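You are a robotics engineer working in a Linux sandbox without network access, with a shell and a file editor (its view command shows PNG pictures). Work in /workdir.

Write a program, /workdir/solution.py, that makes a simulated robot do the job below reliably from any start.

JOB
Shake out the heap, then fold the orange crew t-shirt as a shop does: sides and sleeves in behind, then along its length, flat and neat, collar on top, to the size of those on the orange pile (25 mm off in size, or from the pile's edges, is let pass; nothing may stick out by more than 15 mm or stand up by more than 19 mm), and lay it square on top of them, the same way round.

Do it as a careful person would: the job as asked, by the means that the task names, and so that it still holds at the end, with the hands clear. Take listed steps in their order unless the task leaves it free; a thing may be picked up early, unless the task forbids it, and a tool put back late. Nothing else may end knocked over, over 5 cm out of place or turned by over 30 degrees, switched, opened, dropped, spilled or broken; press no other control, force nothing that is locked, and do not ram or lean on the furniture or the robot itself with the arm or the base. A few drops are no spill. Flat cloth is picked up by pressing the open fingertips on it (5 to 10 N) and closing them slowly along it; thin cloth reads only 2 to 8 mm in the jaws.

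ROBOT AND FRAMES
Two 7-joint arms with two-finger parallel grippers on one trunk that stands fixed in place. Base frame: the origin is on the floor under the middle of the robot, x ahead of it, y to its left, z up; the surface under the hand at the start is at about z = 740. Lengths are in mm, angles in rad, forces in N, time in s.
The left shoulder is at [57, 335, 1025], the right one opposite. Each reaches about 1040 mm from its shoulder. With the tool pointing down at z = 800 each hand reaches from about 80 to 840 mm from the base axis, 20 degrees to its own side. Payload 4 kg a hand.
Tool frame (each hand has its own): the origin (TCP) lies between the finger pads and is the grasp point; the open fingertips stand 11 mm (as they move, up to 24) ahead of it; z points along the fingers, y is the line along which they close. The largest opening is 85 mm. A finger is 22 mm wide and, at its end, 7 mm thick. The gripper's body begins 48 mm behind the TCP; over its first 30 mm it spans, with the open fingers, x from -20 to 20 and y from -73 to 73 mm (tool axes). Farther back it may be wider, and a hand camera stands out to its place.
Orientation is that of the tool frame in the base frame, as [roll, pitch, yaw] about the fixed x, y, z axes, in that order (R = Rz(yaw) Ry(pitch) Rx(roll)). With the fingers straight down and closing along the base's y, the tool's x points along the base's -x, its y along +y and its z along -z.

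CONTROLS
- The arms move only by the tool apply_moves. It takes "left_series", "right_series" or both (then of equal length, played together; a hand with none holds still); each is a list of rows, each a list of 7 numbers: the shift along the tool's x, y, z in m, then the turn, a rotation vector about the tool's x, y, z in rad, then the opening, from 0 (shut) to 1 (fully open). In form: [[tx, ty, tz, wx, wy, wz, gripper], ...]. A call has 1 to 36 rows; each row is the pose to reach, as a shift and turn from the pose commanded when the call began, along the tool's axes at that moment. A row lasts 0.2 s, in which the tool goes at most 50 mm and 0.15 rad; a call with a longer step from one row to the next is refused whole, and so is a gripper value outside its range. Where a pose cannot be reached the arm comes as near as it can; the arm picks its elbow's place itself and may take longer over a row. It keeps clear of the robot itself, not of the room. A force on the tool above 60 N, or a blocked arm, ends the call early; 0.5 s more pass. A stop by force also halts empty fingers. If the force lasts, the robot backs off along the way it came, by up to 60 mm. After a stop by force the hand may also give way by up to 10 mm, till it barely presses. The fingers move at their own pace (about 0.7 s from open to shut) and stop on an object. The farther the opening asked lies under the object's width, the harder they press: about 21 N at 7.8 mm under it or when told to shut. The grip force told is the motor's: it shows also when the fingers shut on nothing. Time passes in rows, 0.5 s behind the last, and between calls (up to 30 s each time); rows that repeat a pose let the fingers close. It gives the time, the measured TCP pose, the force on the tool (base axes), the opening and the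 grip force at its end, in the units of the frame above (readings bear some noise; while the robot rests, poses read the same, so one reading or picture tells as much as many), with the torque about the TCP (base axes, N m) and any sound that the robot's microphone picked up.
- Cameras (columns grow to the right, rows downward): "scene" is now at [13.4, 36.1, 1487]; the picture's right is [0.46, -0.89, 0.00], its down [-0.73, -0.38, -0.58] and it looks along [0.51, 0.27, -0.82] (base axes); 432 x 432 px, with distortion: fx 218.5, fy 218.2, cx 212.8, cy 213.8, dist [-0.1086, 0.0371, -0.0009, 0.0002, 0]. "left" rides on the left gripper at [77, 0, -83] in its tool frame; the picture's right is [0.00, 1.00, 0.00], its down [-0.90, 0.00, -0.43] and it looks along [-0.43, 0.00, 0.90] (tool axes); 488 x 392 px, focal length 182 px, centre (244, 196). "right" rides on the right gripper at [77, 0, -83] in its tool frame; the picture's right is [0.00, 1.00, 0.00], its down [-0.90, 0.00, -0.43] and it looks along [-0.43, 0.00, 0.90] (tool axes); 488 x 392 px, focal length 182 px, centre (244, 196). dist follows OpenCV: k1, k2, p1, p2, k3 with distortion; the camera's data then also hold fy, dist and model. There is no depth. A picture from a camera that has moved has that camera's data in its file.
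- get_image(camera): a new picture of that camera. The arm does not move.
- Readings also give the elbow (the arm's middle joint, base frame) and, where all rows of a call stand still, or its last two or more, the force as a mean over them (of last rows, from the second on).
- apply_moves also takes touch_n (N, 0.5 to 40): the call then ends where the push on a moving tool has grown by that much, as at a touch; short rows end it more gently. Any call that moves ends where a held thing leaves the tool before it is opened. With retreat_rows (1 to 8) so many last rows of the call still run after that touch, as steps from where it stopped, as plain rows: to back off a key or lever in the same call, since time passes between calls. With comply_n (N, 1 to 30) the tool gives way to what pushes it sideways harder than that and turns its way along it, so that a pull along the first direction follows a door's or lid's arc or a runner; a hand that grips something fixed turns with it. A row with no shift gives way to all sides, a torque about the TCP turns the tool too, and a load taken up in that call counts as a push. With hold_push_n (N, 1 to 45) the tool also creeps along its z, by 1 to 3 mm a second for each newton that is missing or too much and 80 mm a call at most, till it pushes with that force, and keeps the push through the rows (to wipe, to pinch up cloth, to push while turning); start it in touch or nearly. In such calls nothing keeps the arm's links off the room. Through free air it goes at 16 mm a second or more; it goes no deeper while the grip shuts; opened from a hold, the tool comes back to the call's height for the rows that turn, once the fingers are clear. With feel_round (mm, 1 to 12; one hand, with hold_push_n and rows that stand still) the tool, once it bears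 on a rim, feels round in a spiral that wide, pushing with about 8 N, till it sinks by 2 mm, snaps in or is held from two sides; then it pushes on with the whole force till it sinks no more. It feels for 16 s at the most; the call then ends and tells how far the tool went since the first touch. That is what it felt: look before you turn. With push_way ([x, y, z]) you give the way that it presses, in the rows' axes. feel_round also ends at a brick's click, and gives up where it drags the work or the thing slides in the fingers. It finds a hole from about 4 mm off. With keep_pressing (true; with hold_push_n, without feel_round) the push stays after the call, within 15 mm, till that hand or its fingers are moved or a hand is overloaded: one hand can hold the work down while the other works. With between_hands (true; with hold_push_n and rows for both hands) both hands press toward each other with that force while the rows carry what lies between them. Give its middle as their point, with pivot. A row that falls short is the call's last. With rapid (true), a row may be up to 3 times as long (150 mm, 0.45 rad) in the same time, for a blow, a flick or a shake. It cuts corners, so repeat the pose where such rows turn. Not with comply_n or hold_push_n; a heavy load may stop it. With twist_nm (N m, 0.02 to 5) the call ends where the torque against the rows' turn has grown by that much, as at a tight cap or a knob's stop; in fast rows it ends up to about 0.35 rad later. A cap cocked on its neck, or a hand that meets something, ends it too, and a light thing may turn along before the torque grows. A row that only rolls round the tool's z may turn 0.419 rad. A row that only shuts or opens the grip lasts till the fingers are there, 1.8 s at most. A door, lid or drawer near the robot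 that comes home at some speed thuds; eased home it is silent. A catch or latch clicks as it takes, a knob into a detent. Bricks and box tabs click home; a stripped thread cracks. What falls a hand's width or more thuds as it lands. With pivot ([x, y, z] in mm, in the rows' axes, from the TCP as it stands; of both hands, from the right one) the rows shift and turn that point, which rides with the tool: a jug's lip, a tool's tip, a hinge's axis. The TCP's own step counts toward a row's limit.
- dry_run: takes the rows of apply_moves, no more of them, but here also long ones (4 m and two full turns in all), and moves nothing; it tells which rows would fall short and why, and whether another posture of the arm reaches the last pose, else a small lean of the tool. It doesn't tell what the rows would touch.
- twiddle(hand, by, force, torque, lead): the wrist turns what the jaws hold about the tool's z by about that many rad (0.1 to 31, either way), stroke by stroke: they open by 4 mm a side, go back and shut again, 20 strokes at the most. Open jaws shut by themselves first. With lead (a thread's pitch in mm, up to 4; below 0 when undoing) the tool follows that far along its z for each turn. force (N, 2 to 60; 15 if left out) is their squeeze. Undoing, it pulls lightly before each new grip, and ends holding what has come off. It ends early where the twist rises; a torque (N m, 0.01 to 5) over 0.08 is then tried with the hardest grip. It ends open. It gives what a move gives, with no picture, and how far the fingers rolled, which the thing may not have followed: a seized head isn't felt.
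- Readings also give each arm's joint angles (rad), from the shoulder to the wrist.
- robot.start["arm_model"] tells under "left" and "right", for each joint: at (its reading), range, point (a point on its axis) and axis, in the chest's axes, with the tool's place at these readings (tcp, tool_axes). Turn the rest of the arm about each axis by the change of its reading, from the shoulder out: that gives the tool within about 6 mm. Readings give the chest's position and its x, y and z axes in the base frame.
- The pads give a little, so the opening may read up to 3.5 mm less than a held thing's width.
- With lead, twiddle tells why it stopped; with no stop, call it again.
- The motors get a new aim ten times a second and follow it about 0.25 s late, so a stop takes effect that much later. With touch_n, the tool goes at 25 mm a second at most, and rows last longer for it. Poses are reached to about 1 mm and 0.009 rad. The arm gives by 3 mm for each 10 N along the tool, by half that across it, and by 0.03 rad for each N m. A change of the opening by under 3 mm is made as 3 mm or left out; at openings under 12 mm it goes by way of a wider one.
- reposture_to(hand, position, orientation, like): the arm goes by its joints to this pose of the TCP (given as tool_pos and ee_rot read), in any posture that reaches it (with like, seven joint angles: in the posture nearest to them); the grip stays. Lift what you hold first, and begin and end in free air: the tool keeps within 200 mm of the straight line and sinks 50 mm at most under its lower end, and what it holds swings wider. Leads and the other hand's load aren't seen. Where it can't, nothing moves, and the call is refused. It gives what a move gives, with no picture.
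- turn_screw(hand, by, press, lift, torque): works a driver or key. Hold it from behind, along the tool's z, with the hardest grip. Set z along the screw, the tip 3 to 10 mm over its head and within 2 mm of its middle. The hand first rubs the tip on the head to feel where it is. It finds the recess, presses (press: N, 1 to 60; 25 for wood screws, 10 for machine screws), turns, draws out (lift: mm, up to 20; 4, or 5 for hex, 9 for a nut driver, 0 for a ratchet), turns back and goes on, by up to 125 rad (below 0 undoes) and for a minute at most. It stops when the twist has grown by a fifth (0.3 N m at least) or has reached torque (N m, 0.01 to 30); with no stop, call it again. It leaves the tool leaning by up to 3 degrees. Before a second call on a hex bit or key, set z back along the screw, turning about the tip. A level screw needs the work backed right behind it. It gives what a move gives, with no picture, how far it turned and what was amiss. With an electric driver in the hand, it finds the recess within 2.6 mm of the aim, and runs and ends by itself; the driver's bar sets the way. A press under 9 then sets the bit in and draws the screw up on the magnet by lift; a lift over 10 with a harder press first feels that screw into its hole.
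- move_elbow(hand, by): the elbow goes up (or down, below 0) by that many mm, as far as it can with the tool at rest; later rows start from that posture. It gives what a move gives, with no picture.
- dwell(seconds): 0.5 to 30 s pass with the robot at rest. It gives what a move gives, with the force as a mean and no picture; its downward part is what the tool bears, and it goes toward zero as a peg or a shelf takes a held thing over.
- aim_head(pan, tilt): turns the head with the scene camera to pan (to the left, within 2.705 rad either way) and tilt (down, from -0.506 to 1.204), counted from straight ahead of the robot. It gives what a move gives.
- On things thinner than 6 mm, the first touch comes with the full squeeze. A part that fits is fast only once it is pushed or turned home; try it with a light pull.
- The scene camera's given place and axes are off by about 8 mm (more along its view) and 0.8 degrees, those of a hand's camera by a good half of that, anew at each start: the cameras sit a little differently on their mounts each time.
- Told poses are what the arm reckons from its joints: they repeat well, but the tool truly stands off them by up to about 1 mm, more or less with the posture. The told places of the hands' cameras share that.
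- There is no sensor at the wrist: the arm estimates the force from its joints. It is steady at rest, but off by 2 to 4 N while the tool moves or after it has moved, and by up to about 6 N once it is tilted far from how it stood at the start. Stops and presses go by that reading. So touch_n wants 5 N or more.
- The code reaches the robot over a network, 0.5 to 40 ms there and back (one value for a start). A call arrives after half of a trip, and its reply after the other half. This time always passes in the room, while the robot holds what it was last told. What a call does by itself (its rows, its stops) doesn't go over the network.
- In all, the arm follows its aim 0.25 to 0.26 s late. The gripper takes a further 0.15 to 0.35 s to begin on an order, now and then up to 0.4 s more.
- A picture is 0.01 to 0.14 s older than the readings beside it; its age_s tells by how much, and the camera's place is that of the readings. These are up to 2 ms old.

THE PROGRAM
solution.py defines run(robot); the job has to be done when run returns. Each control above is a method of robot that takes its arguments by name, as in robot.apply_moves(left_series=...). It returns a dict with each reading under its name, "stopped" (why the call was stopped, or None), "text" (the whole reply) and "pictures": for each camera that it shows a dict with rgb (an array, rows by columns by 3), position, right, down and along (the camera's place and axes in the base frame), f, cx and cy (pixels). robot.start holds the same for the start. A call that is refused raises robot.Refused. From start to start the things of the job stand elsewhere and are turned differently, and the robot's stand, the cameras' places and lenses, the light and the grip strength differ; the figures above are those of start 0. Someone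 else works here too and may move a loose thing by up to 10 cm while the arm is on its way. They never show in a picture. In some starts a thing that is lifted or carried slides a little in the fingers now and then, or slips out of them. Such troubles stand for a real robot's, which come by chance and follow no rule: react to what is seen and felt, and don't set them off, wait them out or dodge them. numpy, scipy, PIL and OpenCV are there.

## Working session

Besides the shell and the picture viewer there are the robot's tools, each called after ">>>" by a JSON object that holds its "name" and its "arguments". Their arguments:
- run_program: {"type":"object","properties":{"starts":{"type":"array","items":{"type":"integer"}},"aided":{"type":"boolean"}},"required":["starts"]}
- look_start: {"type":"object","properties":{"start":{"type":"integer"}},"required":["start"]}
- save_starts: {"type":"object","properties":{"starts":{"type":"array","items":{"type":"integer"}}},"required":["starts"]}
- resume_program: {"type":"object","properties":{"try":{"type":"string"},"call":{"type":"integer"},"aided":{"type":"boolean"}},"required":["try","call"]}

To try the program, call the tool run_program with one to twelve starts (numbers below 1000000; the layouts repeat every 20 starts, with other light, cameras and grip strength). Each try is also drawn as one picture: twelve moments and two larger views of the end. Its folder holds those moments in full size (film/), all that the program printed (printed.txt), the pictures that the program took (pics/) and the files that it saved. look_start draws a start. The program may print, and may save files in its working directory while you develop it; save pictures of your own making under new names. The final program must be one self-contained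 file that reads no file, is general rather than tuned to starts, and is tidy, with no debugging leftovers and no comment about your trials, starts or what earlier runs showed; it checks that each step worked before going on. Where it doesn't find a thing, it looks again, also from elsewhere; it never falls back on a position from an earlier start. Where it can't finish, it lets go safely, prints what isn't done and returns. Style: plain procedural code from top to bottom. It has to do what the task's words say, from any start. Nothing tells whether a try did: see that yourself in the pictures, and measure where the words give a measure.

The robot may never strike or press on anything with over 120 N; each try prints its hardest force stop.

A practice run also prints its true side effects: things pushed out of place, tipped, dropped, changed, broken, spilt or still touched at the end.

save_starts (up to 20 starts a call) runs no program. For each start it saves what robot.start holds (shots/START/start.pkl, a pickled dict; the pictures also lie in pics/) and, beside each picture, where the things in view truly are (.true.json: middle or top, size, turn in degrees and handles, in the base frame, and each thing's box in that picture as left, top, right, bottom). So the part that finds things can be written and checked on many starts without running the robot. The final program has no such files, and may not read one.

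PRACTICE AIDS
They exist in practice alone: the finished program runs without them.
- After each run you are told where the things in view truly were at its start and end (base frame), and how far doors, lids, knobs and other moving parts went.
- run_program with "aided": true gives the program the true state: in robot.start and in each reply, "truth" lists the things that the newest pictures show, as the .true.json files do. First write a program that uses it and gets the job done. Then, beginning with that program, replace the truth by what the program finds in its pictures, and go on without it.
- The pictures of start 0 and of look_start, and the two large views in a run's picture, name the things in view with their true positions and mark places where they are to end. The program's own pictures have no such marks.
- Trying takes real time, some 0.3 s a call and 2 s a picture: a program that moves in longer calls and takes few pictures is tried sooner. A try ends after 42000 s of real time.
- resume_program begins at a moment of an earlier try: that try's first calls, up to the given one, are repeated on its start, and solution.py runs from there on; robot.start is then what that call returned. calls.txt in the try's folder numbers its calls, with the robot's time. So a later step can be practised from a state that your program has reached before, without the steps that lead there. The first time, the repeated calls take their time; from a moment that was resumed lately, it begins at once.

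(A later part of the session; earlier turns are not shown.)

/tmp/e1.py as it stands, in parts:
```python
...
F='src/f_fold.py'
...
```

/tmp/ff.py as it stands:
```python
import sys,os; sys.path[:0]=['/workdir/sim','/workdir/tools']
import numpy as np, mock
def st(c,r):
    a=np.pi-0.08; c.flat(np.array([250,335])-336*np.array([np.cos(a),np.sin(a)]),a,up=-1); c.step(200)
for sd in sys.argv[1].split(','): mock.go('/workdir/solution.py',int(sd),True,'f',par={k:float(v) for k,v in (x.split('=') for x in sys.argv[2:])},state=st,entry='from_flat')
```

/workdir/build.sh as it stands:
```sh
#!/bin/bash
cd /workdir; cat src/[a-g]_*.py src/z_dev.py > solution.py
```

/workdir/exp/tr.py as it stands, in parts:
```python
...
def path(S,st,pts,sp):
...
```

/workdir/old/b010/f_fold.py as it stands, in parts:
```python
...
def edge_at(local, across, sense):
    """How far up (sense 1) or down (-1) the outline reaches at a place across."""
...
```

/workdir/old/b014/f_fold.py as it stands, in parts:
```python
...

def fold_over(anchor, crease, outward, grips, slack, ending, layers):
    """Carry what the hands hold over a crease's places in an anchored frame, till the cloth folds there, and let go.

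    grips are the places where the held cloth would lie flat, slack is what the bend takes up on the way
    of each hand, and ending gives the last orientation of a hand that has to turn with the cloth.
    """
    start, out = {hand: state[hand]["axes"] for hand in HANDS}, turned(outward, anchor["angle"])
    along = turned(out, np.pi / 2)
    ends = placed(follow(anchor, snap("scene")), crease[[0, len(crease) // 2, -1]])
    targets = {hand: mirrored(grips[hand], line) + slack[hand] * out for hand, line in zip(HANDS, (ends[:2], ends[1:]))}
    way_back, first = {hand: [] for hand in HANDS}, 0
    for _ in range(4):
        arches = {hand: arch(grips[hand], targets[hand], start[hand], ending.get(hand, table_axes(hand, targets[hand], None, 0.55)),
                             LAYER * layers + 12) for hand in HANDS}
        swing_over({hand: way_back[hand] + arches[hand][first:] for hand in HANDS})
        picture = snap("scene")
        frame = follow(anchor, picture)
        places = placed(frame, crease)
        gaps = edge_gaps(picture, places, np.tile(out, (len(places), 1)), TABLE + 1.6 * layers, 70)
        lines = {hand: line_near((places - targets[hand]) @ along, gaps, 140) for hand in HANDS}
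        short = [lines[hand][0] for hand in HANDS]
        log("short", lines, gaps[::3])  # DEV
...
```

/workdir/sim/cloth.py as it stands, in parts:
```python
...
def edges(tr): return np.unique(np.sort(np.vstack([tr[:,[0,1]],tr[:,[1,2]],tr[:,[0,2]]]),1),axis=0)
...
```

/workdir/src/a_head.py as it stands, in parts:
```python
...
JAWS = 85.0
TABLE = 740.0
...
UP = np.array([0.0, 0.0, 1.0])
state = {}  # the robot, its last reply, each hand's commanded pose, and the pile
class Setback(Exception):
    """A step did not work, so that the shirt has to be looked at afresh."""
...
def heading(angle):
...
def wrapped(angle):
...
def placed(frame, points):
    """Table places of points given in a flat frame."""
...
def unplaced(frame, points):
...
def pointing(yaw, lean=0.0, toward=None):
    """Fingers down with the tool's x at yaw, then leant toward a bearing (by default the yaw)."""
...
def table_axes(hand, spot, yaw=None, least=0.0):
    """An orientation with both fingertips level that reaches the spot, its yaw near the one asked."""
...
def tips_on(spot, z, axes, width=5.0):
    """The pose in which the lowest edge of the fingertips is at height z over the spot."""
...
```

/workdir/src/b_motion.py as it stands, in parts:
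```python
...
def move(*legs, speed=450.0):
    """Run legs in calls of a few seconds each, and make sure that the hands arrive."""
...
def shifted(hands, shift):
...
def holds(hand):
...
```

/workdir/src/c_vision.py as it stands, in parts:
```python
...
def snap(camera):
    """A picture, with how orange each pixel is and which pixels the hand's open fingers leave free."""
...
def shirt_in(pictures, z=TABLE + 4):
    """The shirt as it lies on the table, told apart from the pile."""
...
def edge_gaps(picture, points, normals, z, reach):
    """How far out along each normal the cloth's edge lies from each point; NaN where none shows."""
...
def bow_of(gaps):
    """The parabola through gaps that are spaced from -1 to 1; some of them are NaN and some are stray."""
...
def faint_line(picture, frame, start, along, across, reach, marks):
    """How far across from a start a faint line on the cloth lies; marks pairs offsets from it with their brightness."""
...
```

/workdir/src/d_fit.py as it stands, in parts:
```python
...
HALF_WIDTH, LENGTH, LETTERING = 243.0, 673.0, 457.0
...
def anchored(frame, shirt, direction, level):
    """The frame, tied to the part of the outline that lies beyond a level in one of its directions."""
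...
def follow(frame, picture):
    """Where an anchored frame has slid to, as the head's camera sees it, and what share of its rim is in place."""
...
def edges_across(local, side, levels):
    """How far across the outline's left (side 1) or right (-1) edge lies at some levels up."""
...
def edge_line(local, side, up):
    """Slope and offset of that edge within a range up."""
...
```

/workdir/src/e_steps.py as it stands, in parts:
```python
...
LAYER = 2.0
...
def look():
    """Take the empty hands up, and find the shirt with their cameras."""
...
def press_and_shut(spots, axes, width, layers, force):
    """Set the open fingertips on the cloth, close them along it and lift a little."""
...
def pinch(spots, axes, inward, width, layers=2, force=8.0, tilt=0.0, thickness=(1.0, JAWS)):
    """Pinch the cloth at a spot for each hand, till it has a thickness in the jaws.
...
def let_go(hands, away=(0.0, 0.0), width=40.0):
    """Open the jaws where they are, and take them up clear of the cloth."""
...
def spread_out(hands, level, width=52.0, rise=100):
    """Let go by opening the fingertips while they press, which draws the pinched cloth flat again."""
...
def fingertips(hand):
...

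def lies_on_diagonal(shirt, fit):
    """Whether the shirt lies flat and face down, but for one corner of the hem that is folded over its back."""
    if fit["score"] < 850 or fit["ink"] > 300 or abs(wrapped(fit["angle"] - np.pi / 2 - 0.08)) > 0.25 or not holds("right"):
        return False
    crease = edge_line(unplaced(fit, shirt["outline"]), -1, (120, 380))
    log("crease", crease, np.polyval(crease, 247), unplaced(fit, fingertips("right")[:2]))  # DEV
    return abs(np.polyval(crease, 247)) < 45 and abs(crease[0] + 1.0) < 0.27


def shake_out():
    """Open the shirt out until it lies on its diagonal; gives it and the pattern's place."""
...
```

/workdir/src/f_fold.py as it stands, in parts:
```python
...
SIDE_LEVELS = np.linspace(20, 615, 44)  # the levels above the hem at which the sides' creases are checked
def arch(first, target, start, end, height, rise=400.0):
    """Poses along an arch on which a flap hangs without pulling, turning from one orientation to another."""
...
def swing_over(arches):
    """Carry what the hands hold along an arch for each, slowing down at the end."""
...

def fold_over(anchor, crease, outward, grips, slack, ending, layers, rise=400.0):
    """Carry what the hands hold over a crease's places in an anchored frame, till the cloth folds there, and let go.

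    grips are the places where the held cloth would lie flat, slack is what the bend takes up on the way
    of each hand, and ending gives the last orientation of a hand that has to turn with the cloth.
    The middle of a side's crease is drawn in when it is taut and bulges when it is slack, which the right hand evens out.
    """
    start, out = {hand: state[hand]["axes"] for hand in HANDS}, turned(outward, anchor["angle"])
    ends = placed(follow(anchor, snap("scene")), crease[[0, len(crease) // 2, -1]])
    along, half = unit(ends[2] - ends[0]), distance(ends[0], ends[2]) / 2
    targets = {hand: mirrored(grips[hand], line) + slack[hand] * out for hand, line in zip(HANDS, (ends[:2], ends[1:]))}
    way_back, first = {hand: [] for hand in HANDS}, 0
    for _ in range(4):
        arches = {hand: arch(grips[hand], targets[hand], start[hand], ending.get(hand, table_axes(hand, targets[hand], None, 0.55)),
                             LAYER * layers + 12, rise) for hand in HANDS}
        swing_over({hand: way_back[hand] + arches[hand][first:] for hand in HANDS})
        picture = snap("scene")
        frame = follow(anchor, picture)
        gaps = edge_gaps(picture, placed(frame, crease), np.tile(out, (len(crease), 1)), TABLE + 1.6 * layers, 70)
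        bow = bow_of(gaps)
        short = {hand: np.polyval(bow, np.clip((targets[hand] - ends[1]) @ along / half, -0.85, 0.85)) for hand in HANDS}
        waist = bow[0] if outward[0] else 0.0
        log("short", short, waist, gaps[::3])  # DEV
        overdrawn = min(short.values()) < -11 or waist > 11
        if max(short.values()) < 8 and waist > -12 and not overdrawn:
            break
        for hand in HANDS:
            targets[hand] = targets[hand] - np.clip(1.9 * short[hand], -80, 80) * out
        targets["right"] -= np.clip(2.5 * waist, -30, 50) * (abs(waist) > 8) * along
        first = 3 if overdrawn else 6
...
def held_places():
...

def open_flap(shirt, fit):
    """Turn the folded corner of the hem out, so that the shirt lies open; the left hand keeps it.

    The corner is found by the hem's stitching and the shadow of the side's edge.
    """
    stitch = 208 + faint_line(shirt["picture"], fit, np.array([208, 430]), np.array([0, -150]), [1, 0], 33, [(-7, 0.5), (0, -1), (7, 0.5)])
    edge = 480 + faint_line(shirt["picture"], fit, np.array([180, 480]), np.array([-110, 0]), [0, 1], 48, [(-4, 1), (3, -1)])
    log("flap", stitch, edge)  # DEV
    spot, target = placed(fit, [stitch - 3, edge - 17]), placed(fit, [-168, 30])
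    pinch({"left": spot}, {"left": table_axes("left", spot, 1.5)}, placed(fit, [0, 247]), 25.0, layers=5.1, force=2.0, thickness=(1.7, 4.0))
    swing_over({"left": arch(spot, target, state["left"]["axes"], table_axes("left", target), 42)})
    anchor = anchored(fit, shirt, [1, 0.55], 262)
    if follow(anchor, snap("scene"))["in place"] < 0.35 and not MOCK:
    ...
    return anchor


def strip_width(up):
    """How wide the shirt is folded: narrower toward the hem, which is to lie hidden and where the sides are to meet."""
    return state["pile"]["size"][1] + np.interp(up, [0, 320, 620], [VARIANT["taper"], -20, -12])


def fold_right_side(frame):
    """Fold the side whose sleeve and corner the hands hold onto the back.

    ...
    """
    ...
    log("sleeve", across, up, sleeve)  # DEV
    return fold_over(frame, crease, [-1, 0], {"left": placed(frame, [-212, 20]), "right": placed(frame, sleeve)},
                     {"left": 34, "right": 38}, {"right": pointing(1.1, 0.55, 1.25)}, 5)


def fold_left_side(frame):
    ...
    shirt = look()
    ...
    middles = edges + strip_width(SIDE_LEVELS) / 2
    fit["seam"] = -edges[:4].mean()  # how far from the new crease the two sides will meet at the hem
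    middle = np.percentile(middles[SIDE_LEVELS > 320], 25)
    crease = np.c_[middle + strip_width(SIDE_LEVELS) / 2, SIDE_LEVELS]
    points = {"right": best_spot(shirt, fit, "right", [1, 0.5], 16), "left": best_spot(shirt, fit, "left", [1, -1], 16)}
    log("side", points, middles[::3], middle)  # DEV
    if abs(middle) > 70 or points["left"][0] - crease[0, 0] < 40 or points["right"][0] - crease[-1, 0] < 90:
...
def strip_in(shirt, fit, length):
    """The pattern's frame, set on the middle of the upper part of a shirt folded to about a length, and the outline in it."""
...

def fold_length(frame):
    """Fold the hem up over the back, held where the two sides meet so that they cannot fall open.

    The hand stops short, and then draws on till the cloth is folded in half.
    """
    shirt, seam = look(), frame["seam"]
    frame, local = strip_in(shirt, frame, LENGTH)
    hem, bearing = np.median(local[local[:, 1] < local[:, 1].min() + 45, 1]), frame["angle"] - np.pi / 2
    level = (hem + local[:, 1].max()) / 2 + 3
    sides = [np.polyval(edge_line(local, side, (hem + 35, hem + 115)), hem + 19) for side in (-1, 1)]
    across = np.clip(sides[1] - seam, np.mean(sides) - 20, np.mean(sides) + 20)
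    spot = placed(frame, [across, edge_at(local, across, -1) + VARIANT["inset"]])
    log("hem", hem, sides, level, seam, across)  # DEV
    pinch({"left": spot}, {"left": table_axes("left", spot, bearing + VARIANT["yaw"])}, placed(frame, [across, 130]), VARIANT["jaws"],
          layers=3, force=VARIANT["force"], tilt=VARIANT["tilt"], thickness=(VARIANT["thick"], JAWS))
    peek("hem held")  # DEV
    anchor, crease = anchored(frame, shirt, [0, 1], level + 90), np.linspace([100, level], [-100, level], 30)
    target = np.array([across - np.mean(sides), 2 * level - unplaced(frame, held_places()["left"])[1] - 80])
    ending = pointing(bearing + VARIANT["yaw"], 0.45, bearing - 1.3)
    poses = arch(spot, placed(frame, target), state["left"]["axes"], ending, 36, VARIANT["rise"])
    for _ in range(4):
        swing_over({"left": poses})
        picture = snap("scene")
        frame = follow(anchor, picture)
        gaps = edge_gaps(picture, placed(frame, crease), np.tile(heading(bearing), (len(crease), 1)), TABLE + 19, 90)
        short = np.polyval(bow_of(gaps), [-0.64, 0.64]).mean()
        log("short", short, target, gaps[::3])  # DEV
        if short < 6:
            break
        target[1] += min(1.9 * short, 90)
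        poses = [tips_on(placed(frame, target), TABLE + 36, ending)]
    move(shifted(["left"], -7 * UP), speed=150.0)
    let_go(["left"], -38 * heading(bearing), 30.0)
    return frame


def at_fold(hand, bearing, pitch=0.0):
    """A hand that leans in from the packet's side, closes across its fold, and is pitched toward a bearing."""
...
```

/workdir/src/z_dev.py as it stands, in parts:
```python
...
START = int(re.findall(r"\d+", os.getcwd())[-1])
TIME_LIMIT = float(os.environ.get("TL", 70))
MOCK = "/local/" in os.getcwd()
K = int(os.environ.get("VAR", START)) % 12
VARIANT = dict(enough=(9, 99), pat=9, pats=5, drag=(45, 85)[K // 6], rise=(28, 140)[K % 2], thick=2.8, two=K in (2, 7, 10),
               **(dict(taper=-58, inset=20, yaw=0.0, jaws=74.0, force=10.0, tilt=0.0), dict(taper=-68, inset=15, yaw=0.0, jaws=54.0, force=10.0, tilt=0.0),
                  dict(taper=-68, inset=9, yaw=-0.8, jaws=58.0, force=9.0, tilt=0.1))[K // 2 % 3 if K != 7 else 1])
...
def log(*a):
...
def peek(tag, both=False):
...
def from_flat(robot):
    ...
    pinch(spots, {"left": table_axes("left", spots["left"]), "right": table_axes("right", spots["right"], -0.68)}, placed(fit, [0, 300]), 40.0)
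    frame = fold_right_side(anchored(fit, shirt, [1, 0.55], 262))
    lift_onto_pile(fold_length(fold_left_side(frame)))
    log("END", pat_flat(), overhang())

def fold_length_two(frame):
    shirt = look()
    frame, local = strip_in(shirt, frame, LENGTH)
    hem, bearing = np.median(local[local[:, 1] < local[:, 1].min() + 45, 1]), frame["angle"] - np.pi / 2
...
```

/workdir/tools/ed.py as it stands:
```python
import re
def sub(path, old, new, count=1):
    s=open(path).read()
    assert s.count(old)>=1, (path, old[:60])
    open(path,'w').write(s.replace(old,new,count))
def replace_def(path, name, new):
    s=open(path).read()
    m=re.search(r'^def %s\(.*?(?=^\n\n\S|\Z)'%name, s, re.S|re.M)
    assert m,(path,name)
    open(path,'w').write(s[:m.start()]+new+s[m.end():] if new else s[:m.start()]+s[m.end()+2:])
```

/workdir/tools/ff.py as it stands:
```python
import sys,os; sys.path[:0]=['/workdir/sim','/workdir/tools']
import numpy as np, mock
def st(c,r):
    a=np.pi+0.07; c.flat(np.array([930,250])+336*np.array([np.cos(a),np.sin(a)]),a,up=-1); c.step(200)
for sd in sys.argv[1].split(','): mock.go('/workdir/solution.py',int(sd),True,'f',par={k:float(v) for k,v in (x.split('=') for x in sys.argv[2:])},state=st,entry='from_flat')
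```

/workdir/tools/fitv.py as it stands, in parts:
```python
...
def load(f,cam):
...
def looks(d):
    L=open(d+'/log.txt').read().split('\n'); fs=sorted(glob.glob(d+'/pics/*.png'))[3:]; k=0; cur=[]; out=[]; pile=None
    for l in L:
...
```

View /workdir/view/hm.png

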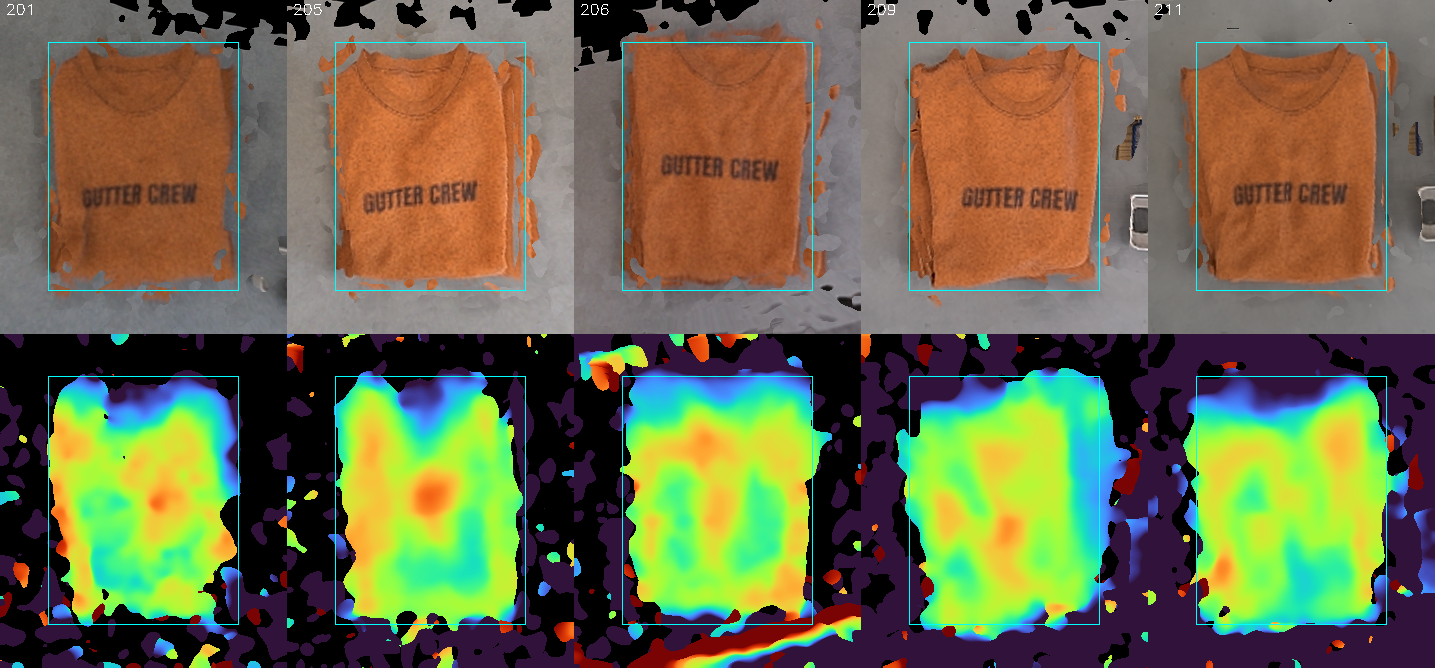

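```bash
cd /workdir; python3 - <<'E'
import sys; sys.path[:0]=['tools']
from ed import *
# --- crease straightness
replace_def('src/e_steps.py','lies_on_diagonal','''def lies_on_diagonal(shirt, fit):
    """Whether the shirt lies flat and face down, but for one corner of the hem that is folded over its back."""
    if fit["score"] < 850 or fit["ink"] > 300 or abs(wrapped(fit["angle"] - np.pi / 2 - 0.08)) > 0.25 or not holds("right"):
        return False
    local, levels = unplaced(fit, shirt["outline"]), np.linspace(70, 400, 23)
    crease = edge_line(local, -1, (120, 380))
    crooked = np.std(edges_across(local, -1, levels) - np.polyval(edge_line(local, -1, (70, 400)), levels))
    log("crease", crease, np.polyval(crease, 247), crooked, unplaced(fit, fingertips("right")[:2]))  # DEV
    return abs(np.polyval(crease, 247)) < 45 and abs(crease[0] + 1.0) < 0.27 and crooked < 9
''')
# --- flap
replace_def('src/f_fold.py','open_flap','''def pinch_flap(fit, corner):
    """Pinch the folded corner of the hem alone, which is two sheets thick; gives how far from the corner that worked.

    With too little in the jaws the hand tries harder; where it has rumpled the cloth, it goes on along the side's edge.
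    """
    back, effort = 0, 0
    for _ in range(6):
        spot = placed(fit, corner - [back, 0] - 5.6 * effort)
        log("pinch", spot, back, effort)  # DEV
        press_and_shut({"left": spot}, {"left": table_axes("left", spot, 1.5)}, 25.0 * 1.22 ** effort, 5.1, 2.0 + 2 * effort)
        thickness = state["reply"]["left_gripper_width"]
        if 1.7 < thickness < 4.1:
            return back
        if holds("left"):
            spread_out(["left"], TABLE + LAYER * 5.1, 25.0, 40)
            back = (back + 24) % 72
        effort = min(effort + 1, 2) if thickness <= 1.7 else 0
    raise Setback("the folded corner could not be pinched alone")


def open_flap(shirt, fit):
    """Turn the folded corner of the hem out, so that the shirt lies open; the left hand keeps it.

    The corner is found by the hem's stitching and the shadow of the side's edge.
    """
    stitch = 208 + faint_line(shirt["picture"], fit, np.array([208, 430]), np.array([0, -150]), [1, 0], 33, [(-7, 0.5), (0, -1), (7, 0.5)])
    edge = 480 + faint_line(shirt["picture"], fit, np.array([180, 480]), np.array([-110, 0]), [0, 1], 48, [(-4, 1), (3, -1)])
    log("flap", stitch, edge)  # DEV
    back = pinch_flap(fit, np.array([stitch - 3, edge - 17]))
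    target = placed(fit, [-168, 30 + back])
    swing_over({"left": arch(held_places()["left"], target, state["left"]["axes"], table_axes("left", target), 42)})
    anchor = anchored(fit, shirt, [1, 0.55], 262)
    if follow(anchor, snap("scene"))["in place"] < 0.35 and not MOCK:
        raise Setback("the shirt did not open flat")
    return {**anchor, "held corner": [-212, 20 + back]}
''')
sub('src/f_fold.py','placed(frame, [-212, 20])','placed(frame, frame["held corner"])')
sub('src/f_fold.py','[VARIANT["taper"], -20, -12]','[-62, -9, -3]')
sub('src/f_fold.py','''    fit["seam"] = -edges[:4].mean()  # how far from the new crease the two sides will meet at the hem
    middle = np.percentile(middles[SIDE_LEVELS > 320], 25)
    crease = np.c_[middle + strip_width(SIDE_LEVELS) / 2, SIDE_LEVELS]
''','''    fit["seam"] = -np.median(edges[1:4])  # how far from the new crease the two sides will meet at the hem
    middle, at_hem = np.percentile(middles[SIDE_LEVELS > 320], 25), np.median(middles[1:4])
    middles = np.interp(SIDE_LEVELS, [0, 320], [np.clip(middle, at_hem - 25, at_hem), middle])
    crease = np.c_[middles + strip_width(SIDE_LEVELS) / 2, SIDE_LEVELS]
''')
sub('src/f_fold.py','log("side", points, middles[::3], middle)','log("side", points, (edges + strip_width(SIDE_LEVELS) / 2)[::3], middle, at_hem)')
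# --- fold_over only for the sides
sub('src/f_fold.py','slack, ending, layers, rise=400.0):','slack, ending, layers):')
sub('src/f_fold.py','LAYER * layers + 12, rise) for','LAYER * layers + 12) for')
sub('src/f_fold.py','waist = bow[0] if outward[0] else 0.0','waist = bow[0]')
replace_def('src/f_fold.py','fold_length','''def fold_length(frame):
    """Fold the hem up over the back, held where the two sides meet so that they cannot fall open.

    The hand stops short, and then draws on till the packet is as long as the pile.
    """
    shirt, seam, length = look(), frame["seam"], state["pile"]["size"][0] - 6
    if np.ptp(unplaced(frame, shirt["outline"])[:, 1]) < length + 45:
        return frame
    frame, local = strip_in(shirt, frame, LENGTH)
    hem, bearing = np.median(local[local[:, 1] < local[:, 1].min() + 45, 1]), frame["angle"] - np.pi / 2
    level = local[:, 1].max() - length
    sides = [np.polyval(edge_line(local, side, (hem + 35, hem + 115)), hem + 19) for side in (-1, 1)]
    across = np.clip(sides[1] - seam, np.mean(sides) - 20, np.mean(sides) + 20)
    spot = placed(frame, [across, edge_at(local, across, -1) + VARIANT["inset"]])
    log("hem", hem, sides, level, seam, across)  # DEV
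    pinch({"left": spot}, {"left": table_axes("left", spot, bearing)}, placed(frame, [across, 130]), VARIANT["jaws"],
          layers=3, force=10.0, thickness=(2.8, JAWS))
    peek("hem held")  # DEV
    anchor, crease = anchored(frame, shirt, [0, 1], level + 90), np.linspace([100, level], [-100, level], 30)
    target = np.array([across - np.mean(sides), 2 * level - unplaced(frame, held_places()["left"])[1] - 115])
    ending = pointing(bearing, 0.47, bearing - 2.5)
    poses = arch(spot, placed(frame, target), state["left"]["axes"], ending, 36, 140)
    for _ in range(4):
        swing_over({"left": poses})
        picture = snap("scene")
        frame = follow(anchor, picture)
        gaps = edge_gaps(picture, placed(frame, crease), np.tile(heading(bearing), (len(crease), 1)), TABLE + 19, 90)
        short = np.polyval(bow_of(gaps), [-0.64, 0.64]).mean()
        log("short", short, target, gaps[::3])  # DEV
        if short < 6:
            break
        target[1] += min(1.9 * short, 90)
        poses = [tips_on(placed(frame, target), TABLE + 36, ending)]
    move(shifted(["left"], -7 * UP), speed=150.0)
    let_go(["left"], -38 * heading(bearing), 30.0)
    return frame
''')
s=open('src/z_dev.py').read()
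s=s[:s.index('\n\ndef fold_length_two')]
a=s.index('VARIANT = '); b=s.index('T0 = ')
s=s[:a]+'''VARIANT = dict(enough=(9, 9, 99), pat=(9, 4)[K // 2 % 2], pats=5, drag=65, inset=(20, 16)[K % 2], jaws=(74.0, 60.0)[K % 2])
'''+s[b:]
s=s.replace('fold_right_side(anchored(fit, shirt, [1, 0.55], 262))','fold_right_side({**anchored(fit, shirt, [1, 0.55], 262), "held corner": [-212, 20]})')
open('src/z_dev.py','w').write(s)
E
./build.sh; (VAR=0 python3 tools/ff.py 2 > /tmp/ff2.txt 2>&1 &) ; cd /tmp/w1; python3 - <<'E'
import sys,glob; sys.path[:0]=['/workdir','/workdir/tools']
import numpy as np, os
sys.argv=['x','x','1']
import fitv as F
S=F.S
for d in sorted(glob.glob('/workdir/runs/01[4-7]_*')):
    v=F.looks(d)
    L=open(d+'/log.txt').read()
    if len(v)<2 or not v[1][0] or ' crease ' not in L: continue
    fs,fit,S.state['pile']=v[1]; sh=S.shirt_in([F.load(f,'left') for f in fs[:2]]); loc=S.unplaced(fit,sh['outline'])
    lv=np.linspace(70,400,23)
    try: print(d[-3:], '%.1f'%np.std(S.edges_across(loc,-1,lv)-np.polyval(S.edge_line(loc,-1,(70,400)),lv)),end=' | ')
    except Exception as e: print(d[-3:],e,end=' | ')
E
sleep 150; cat /tmp/ff2.txt
```

```text
160 4.5 | 161 2.4 | 162 1.6 | 163 3.7 | 164 1.7 | 165 1.8 | 166 2.2 | 167 1.7 | 168 1.7 | 169 2.0 | 170 3.8 | 171 2.4 | 172 2.7 | 173 2.5 | 174 6.4 | 176 3.9 | 177 1.7 | 178 3.0 | 179 3.9 | 180 2.5 | 182 2.6 | 183 2.9 | 184 2.5 | 185 2.0 | 186 5.0 | 187 2.0 | 188 1.8 | 189 2.6 | 190 2.9 | 191 2.1 | 195 2.3 | 196 1.9 | 197 1.5 | 198 3.3 | 200 1.4 | 201 2.2 | 202 4.6 | 203 5.3 | 204 10.7 | 205 1.6 | 206 2.7 | 207 1.4 | 208 5.6 | 209 4.0 | 210 2.9 | 211 2.4 | 
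```

```bash
cd /workdir; sed -i 's/and crooked < 9/and crooked < 8.5/' src/e_steps.py; sleep 45; cat /tmp/ff2.txt; grep -nE "fold_length|short|hem |SETBACK|END|REFUSED" local/f_2/log.txt | cut -c1-220
```

```text
22:14.7 short {left=6.05 right=-5.63} -1.94 [6.26,4.06,5.12,6.70,nan,nan,nan,nan,nan,nan,nan,-7.75,-8,-8,-11]
39:25.7 short {left=9 right=12} 6.78 [10,8,7.87,7.33,9,9,6.69,2.13,5.40,8.00,12,14,14,15,17]
43:27.4 short {left=0.79 right=1.84} 7.88 [-0.26,1.76,1.04,0.36,-2.76,-2.09,-3.19,-4.51,-3.05,-0.62,1.40,3.95,4.25,5.04,5.59]
46:31.5   . look<fold_length 7 | l [308,380,1292] F[0, 0, 0] w85.0 lag1 q[-0.4, -0.3, -0.0, 1.4, -0.2, 1.7, 0.4] | r [372,37,1192] F[0, 0, 0] w85.0 lag1 q[1.1, 0.1, 0.2, 1.4, 0.1, 1.3, -0.2]  t40
50:31.5 hem 7.73 [-136,87] 321 130 -44
67:47.4 hem held
69:50.3   . swing_over<fold_length 12 | l [466,208,802] F[0, 0, 0] w3.5 lag0 q[-0.3, 0.9, -0.5, 1.6, 0.1, 1.0, -0.3]  t83
72:50.3 short 37 [-19,483] [nan,nan,nan,nan,nan,nan,nan,39,37,41]
73:51.4   . swing_over<fold_length 3 | l [397,212,802] F[0, 0, 0] w3.5 lag1 q[-0.3, 0.8, -0.6, 1.9, 0.0, 0.9, -0.3]  t87
76:51.4 short -9 [-19,553] [nan,nan,nan,nan,nan,nan,-7.18,0.55,10,9]
77:52.1   . fold_length<from_flat 1 | l [397,212,795] F[0, 0, 0] w3.5 lag0 q[-0.3, 0.8, -0.6, 1.9, 0.0, 0.9, -0.3]  t89
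78:53.5   . let_go<fold_length 4 | l [359,209,892] F[0, 0, 0] w30.0 lag2 q[-0.4, 0.6, -0.6, 1.9, -0.1, 1.0, -0.3]  t94
```

```bash
cd /workdir; grep -E " short .*\[-?[0-9.]+,[0-9]+\] \[|swing_over<fold_length" runs/017_start{200,201,203,205,208,209}/log.txt | sed 's/runs.017_start//; s/.log.txt//' | cut -c1-170; pkill -f ff.py; sed -i 's/pointing(bearing, 0.47, bearing - 2.5)/pointing(bearing, 0.52, bearing - 2.1)/' src/f_fold.py; ./build.sh; (VAR=0 python3 tools/ff.py 2 > /tmp/ff2.txt 2>&1 &); VAR=3 python3 tools/ff.py 3 > /tmp/ff3.txt 2>&1; sleep 10; cat /tmp/ff[23].txt;  grep -hE "fold_length|short|hem |SETBACK|END|REFUSED" local/f_[23]/log.txt | cut -c1-220
```

```text
200:111.1   . swing_over<fold_length 10 | l [348,197,808] F[0, 1, 1] w5.5 lag29 q[-0.4, 0.6, -0.7, 2.5, 0.2, -0.1, -0.5]  t5405
200:112.3   . swing_over<fold_length 2 | l [347,196,808] F[1, 2, 1] w5.5 lag29 q[-0.4, 0.6, -0.7, 2.5, 0.0, -0.1, -0.3]  t5475
200:112.3 short 28 [-9,593] [nan,21,24,27,30,31,31,31,32,32]
200:113.8   . swing_over<fold_length 4 | l [346,196,808] F[1, 1, 1] w5.5 lag91 q[-0.5, 0.6, -0.7, 2.5, -0.3, -0.1, 0.0]  t5559
200:114.5   . swing_over<fold_length 3 | l [346,196,808] F[1, 1, 1] w5.5 lag91 q[-0.5, 0.6, -0.7, 2.5, -0.3, -0.1, 0.0]  t5603
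201:114.7   . swing_over<fold_length 12 | l [343,177,810] F[2, 1, 1] w3.6 lag17 q[-0.4, 0.6, -0.7, 2.5, -0.1, -0.1, -0.3]  t5761
201:115.4   . swing_over<fold_length 2 | l [343,178,810] F[1, 1, 0] w3.6 lag16 q[-0.4, 0.6, -0.7, 2.5, -0.1, -0.1, -0.3]  t5793
201:115.4 short 4.55 [-1.81,592] [nan,6.84,7.68,6.78,4.72,2.55,3.13,2.97,2.80,2.09]
203:108.7   . swing_over<fold_length 13 | l [333,146,821] F[-1, 0, -1] w3.3 lag24 q[-0.3, 0.6, -0.8, 2.5, -0.4, -0.1, 0.8]  t5556
203:109.4   . swing_over<fold_length 2 | l [333,146,821] F[-1, -1, 0] w3.3 lag24 q[-0.3, 0.6, -0.8, 2.5, -0.4, -0.2, 0.8]  t5596
203:109.4 short 25 [-13,606] [36,34,32,29,27,25,21,18,17,16]
203:110.6   . swing_over<fold_length 3 | l [332,146,820] F[-1, 0, 0] w3.3 lag62 q[-0.3, 0.6, -0.8, 2.5, -0.6, -0.2, 0.9]  t5665
203:111.5   . swing_over<fold_length 3 | l [331,145,821] F[0, 0, 0] w3.3 lag62 q[-0.4, 0.6, -0.9, 2.5, -0.7, -0.2, 1.0]  t5713
205:107.2   . swing_over<fold_length 12 | l [341,210,818] F[2, -1, 1] w9.5 lag25 q[-0.6, 0.6, -0.8, 2.5, -0.4, -0.1, 0.1]  t5179
205:108.1   . swing_over<fold_length 2 | l [341,209,816] F[1, -1, 0] w9.5 lag24 q[-0.6, 0.6, -0.8, 2.5, -0.4, -0.1, 0.1]  t5240
205:108.1 short -5.80 [-8,577] [nan,nan,-4.46,-5.79,-3.13,-4.05,-5.98,-6.67,-6.75,-7.98]
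208:112.7   . swing_over<fold_length 10 | l [346,219,816] F[-2, -2, 2] w4.4 lag43 q[-0.3, 0.5, -0.3, 2.5, -1.6, 0.3, 2.3]  t5613
208:114.2   . swing_over<fold_length 2 | l [344,218,815] F[-2, -2, 3] w4.4 lag41 q[-0.5, 0.5, -0.6, 2.5, -1.8, 0.1, 2.5]  t5688
209:133.0   . swing_over<fold_length 12 | l [361,275,802] F[0, 1, 0] w6.4 lag1 q[-0.2, 0.5, 0.2, 2.4, -1.2, 0.6, 2.3]  t6066
209:133.0 short 3.81 [20,582] [25,24,20,16,11,4.32,-3.71,-10,-14,-17]
14.7 short {left=6.05 right=-5.63} -1.94 [6.26,4.06,5.12,6.70,nan,nan,nan,nan,nan,nan,nan,-7.75,-8,-8,-11]
25.7 short {left=9 right=12} 6.78 [10,8,7.87,7.33,9,9,6.69,2.13,5.40,8.00,12,14,14,15,17]
27.4 short {left=0.79 right=1.84} 7.88 [-0.26,1.76,1.04,0.36,-2.76,-2.09,-3.19,-4.51,-3.05,-0.62,1.40,3.95,4.25,5.04,5.59]
31.5   . look<fold_length 7 | l [308,380,1292] F[0, 0, 0] w85.0 lag1 q[-0.4, -0.3, -0.0, 1.4, -0.2, 1.7, 0.4] | r [372,37,1192] F[0, 0, 0] w85.0 lag1 q[1.1, 0.1, 0.2, 1.4, 0.1, 1.3, -0.2]  t43
31.5 hem 7.73 [-136,87] 321 130 -44
47.4 hem held
50.3   . swing_over<fold_length 12 | l [463,212,800] F[0, 0, 0] w3.5 lag0 q[-0.4, 0.9, -0.6, 1.8, -0.0, 0.8, -0.1]  t86
50.3 short 38 [-19,483] [nan,nan,nan,nan,nan,nan,39,35,46,62]
51.4   . swing_over<fold_length 3 | l [393,216,800] F[0, 0, 0] w3.5 lag1 q[-0.5, 0.8, -0.7, 2.0, -0.0, 0.7, -0.1]  t89
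51.4 short 0.19 [-19,554] [nan,nan,nan,nan,-1.10,-0.82,-4.09,-7.50,-9,-4.85]
52.1   . fold_length<from_flat 1 | l [393,216,794] F[0, 0, 2] w3.5 lag1 q[-0.5, 0.8, -0.7, 2.0, -0.0, 0.7, -0.1]  t92
53.5   . let_go<fold_length 4 | l [355,213,891] F[0, 0, 0] w30.0 lag2 q[-0.6, 0.6, -0.8, 2.1, -0.1, 0.9, -0.1]  t96
14.5 short {left=16 right=-0.45} -0.10 [15,16,16,13,nan,nan,nan,nan,nan,nan,nan,nan,-1.80,-3.25,-4.48]
16.2 short {left=0.81 right=-2.84} -0.50 [1.95,1.93,-0.21,1.58,nan,nan,nan,nan,nan,nan,nan,nan,-2.29,-3.26,-4.72]
27.2 short {left=-7.50 right=3.38} 6.94 [-9,-5.39,-6.60,-6.33,-5.75,-9,-7.32,-5.79,-3.86,-0.75,3.65,6.40,8,9,12]
31.2   . look<fold_length 7 | l [308,380,1292] F[0, 0, 0] w85.0 lag1 q[-0.5, -0.3, -0.0, 1.4, -0.2, 1.7, 0.4] | r [372,37,1192] F[0, 0, 0] w85.0 lag1 q[1.1, 0.1, 0.2, 1.4, 0.1, 1.3, -0.2]  t43
31.2 hem 14 [-117,93] 322 120 -27
35.7 hem held
38.6   . swing_over<fold_length 12 | l [426,201,800] F[0, 0, 0] w2.9 lag0 q[-0.5, 0.8, -0.7, 1.9, -0.0, 0.7, -0.1]  t60
38.6 short 21 [-15,502] [nan,nan,nan,nan,nan,23,22,20,12,7.72]
39.7   . swing_over<fold_length 3 | l [383,207,800] F[0, 0, 0] w2.9 lag0 q[-0.5, 0.8, -0.7, 2.0, -0.0, 0.6, -0.1]  t64
39.7 short -2.38 [-15,542] [nan,nan,nan,nan,3.32,1.48,-0.19,-1.59,-5.99,-13]
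40.4   . fold_length<from_flat 1 | l [383,207,793] F[0, 0, 0] w2.9 lag0 q[-0.5, 0.8, -0.7, 2.0, -0.0, 0.6, -0.1]  t66
41.9   . let_go<fold_length 4 | l [345,203,891] F[0, 0, 0] w30.0 lag2 q[-0.6, 0.6, -0.8, 2.1, -0.1, 0.8, -0.1]  t70
103.4 END 69 [90,-2.18,-6.01,73]
```

```bash
cd /workdir; python3 - <<'E'
import sys; sys.path[:0]=['tools']
from ed import *
sub('src/f_fold.py','short = np.polyval(bow_of(gaps), [-0.64, 0.64]).mean()','short = np.nanmedian(gaps) if np.isfinite(gaps).sum() > 3 else 0.0')
sub('src/f_fold.py','target[1] += min(1.9 * short, 90)','target[1] += min(1.8 * short, 90)')
sub('src/z_dev.py','"TL", 70','"TL", 95')
E
./build.sh; (VAR=0 python3 tools/ff.py 2 > /tmp/ff2.txt 2>&1 &); TL=40 timeout 400 python3 sim/mock.py solution.py 1 2>&1 | tail -5; cat /tmp/ff2.txt; grep -hE "short|hem |SETBACK|END|REFUSED|pinch |flap" local/m_1/log.txt local/f_2/log.txt | grep -v "   \. " | cut -c1-200; mkdir -p old/b018; cp src/* old/b018/
```

```text
8.4 pinch {right=[353,102]} 50 0
20.5 pinch {left=[673,121]} 50 0
39.9 flap 234 509
39.9 pinch [416,468] 0 0
46.3 pinch [422,438] 24 1
55.4 short {left=32 right=62} -12 [21,30,38,48,47,45,nan,nan,nan,nan,nan,nan,nan,nan,nan]
57.3 short {left=-12 right=63} -16 [-29,-13,-3.03,8,16,nan,nan,nan,nan,nan,nan,nan,nan,nan,nan]
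60.2 short {left=-14 right=-13} -0.66 [-45,-9,-13,-19,nan,nan,nan,nan,nan,nan,nan,nan,nan,nan,nan]
63.1 short {left=8 right=19} -4.13 [-13,8,13,11,nan,nan,nan,nan,nan,nan,nan,nan,nan,nan,nan]
67.2 SETBACK the shirt has lost its shape
68.1 SETBACK the shirt has lost its shape
7.5 pinch {left=[930,29] right=[438,-113]} 40 0
14.7 short {left=6.05 right=-5.63} -1.94 [6.26,4.06,5.12,6.70,nan,nan,nan,nan,nan,nan,nan,-7.75,-8,-8,-11]
18.8 pinch {left=[900,481] right=[417,553]} 38 0
25.7 short {left=9 right=12} 6.78 [10,8,7.87,7.33,9,9,6.69,2.13,5.40,8.00,12,14,14,15,17]
27.4 short {left=0.79 right=1.84} 7.88 [-0.26,1.76,1.04,0.36,-2.76,-2.09,-3.19,-4.51,-3.05,-0.62,1.40,3.95,4.25,5.04,5.59]
31.5 hem 7.73 [-136,87] 321 130 -44
31.5 pinch {left=[911,218]} 74 0
38.2 pinch {left=[903,218]} 74 1
43.9 pinch {left=[895,217]} 74 2
47.4 hem held
50.3 short 39 [-19,483] [nan,nan,nan,nan,nan,nan,39,35,46,62]
51.4 short -3.23 [-19,554] [nan,nan,nan,nan,nan,-1.58,-4.79,-3.30,-1.77,-1.99]
56.7 pinch {left=[599,308] right=[593,178]} 64 0
63.6 pinch {left=[592,305]} 64 1
69.2 pinch {left=[585,302]} 64 2
cp: -r not specified; omitting directory 'src/old'
```

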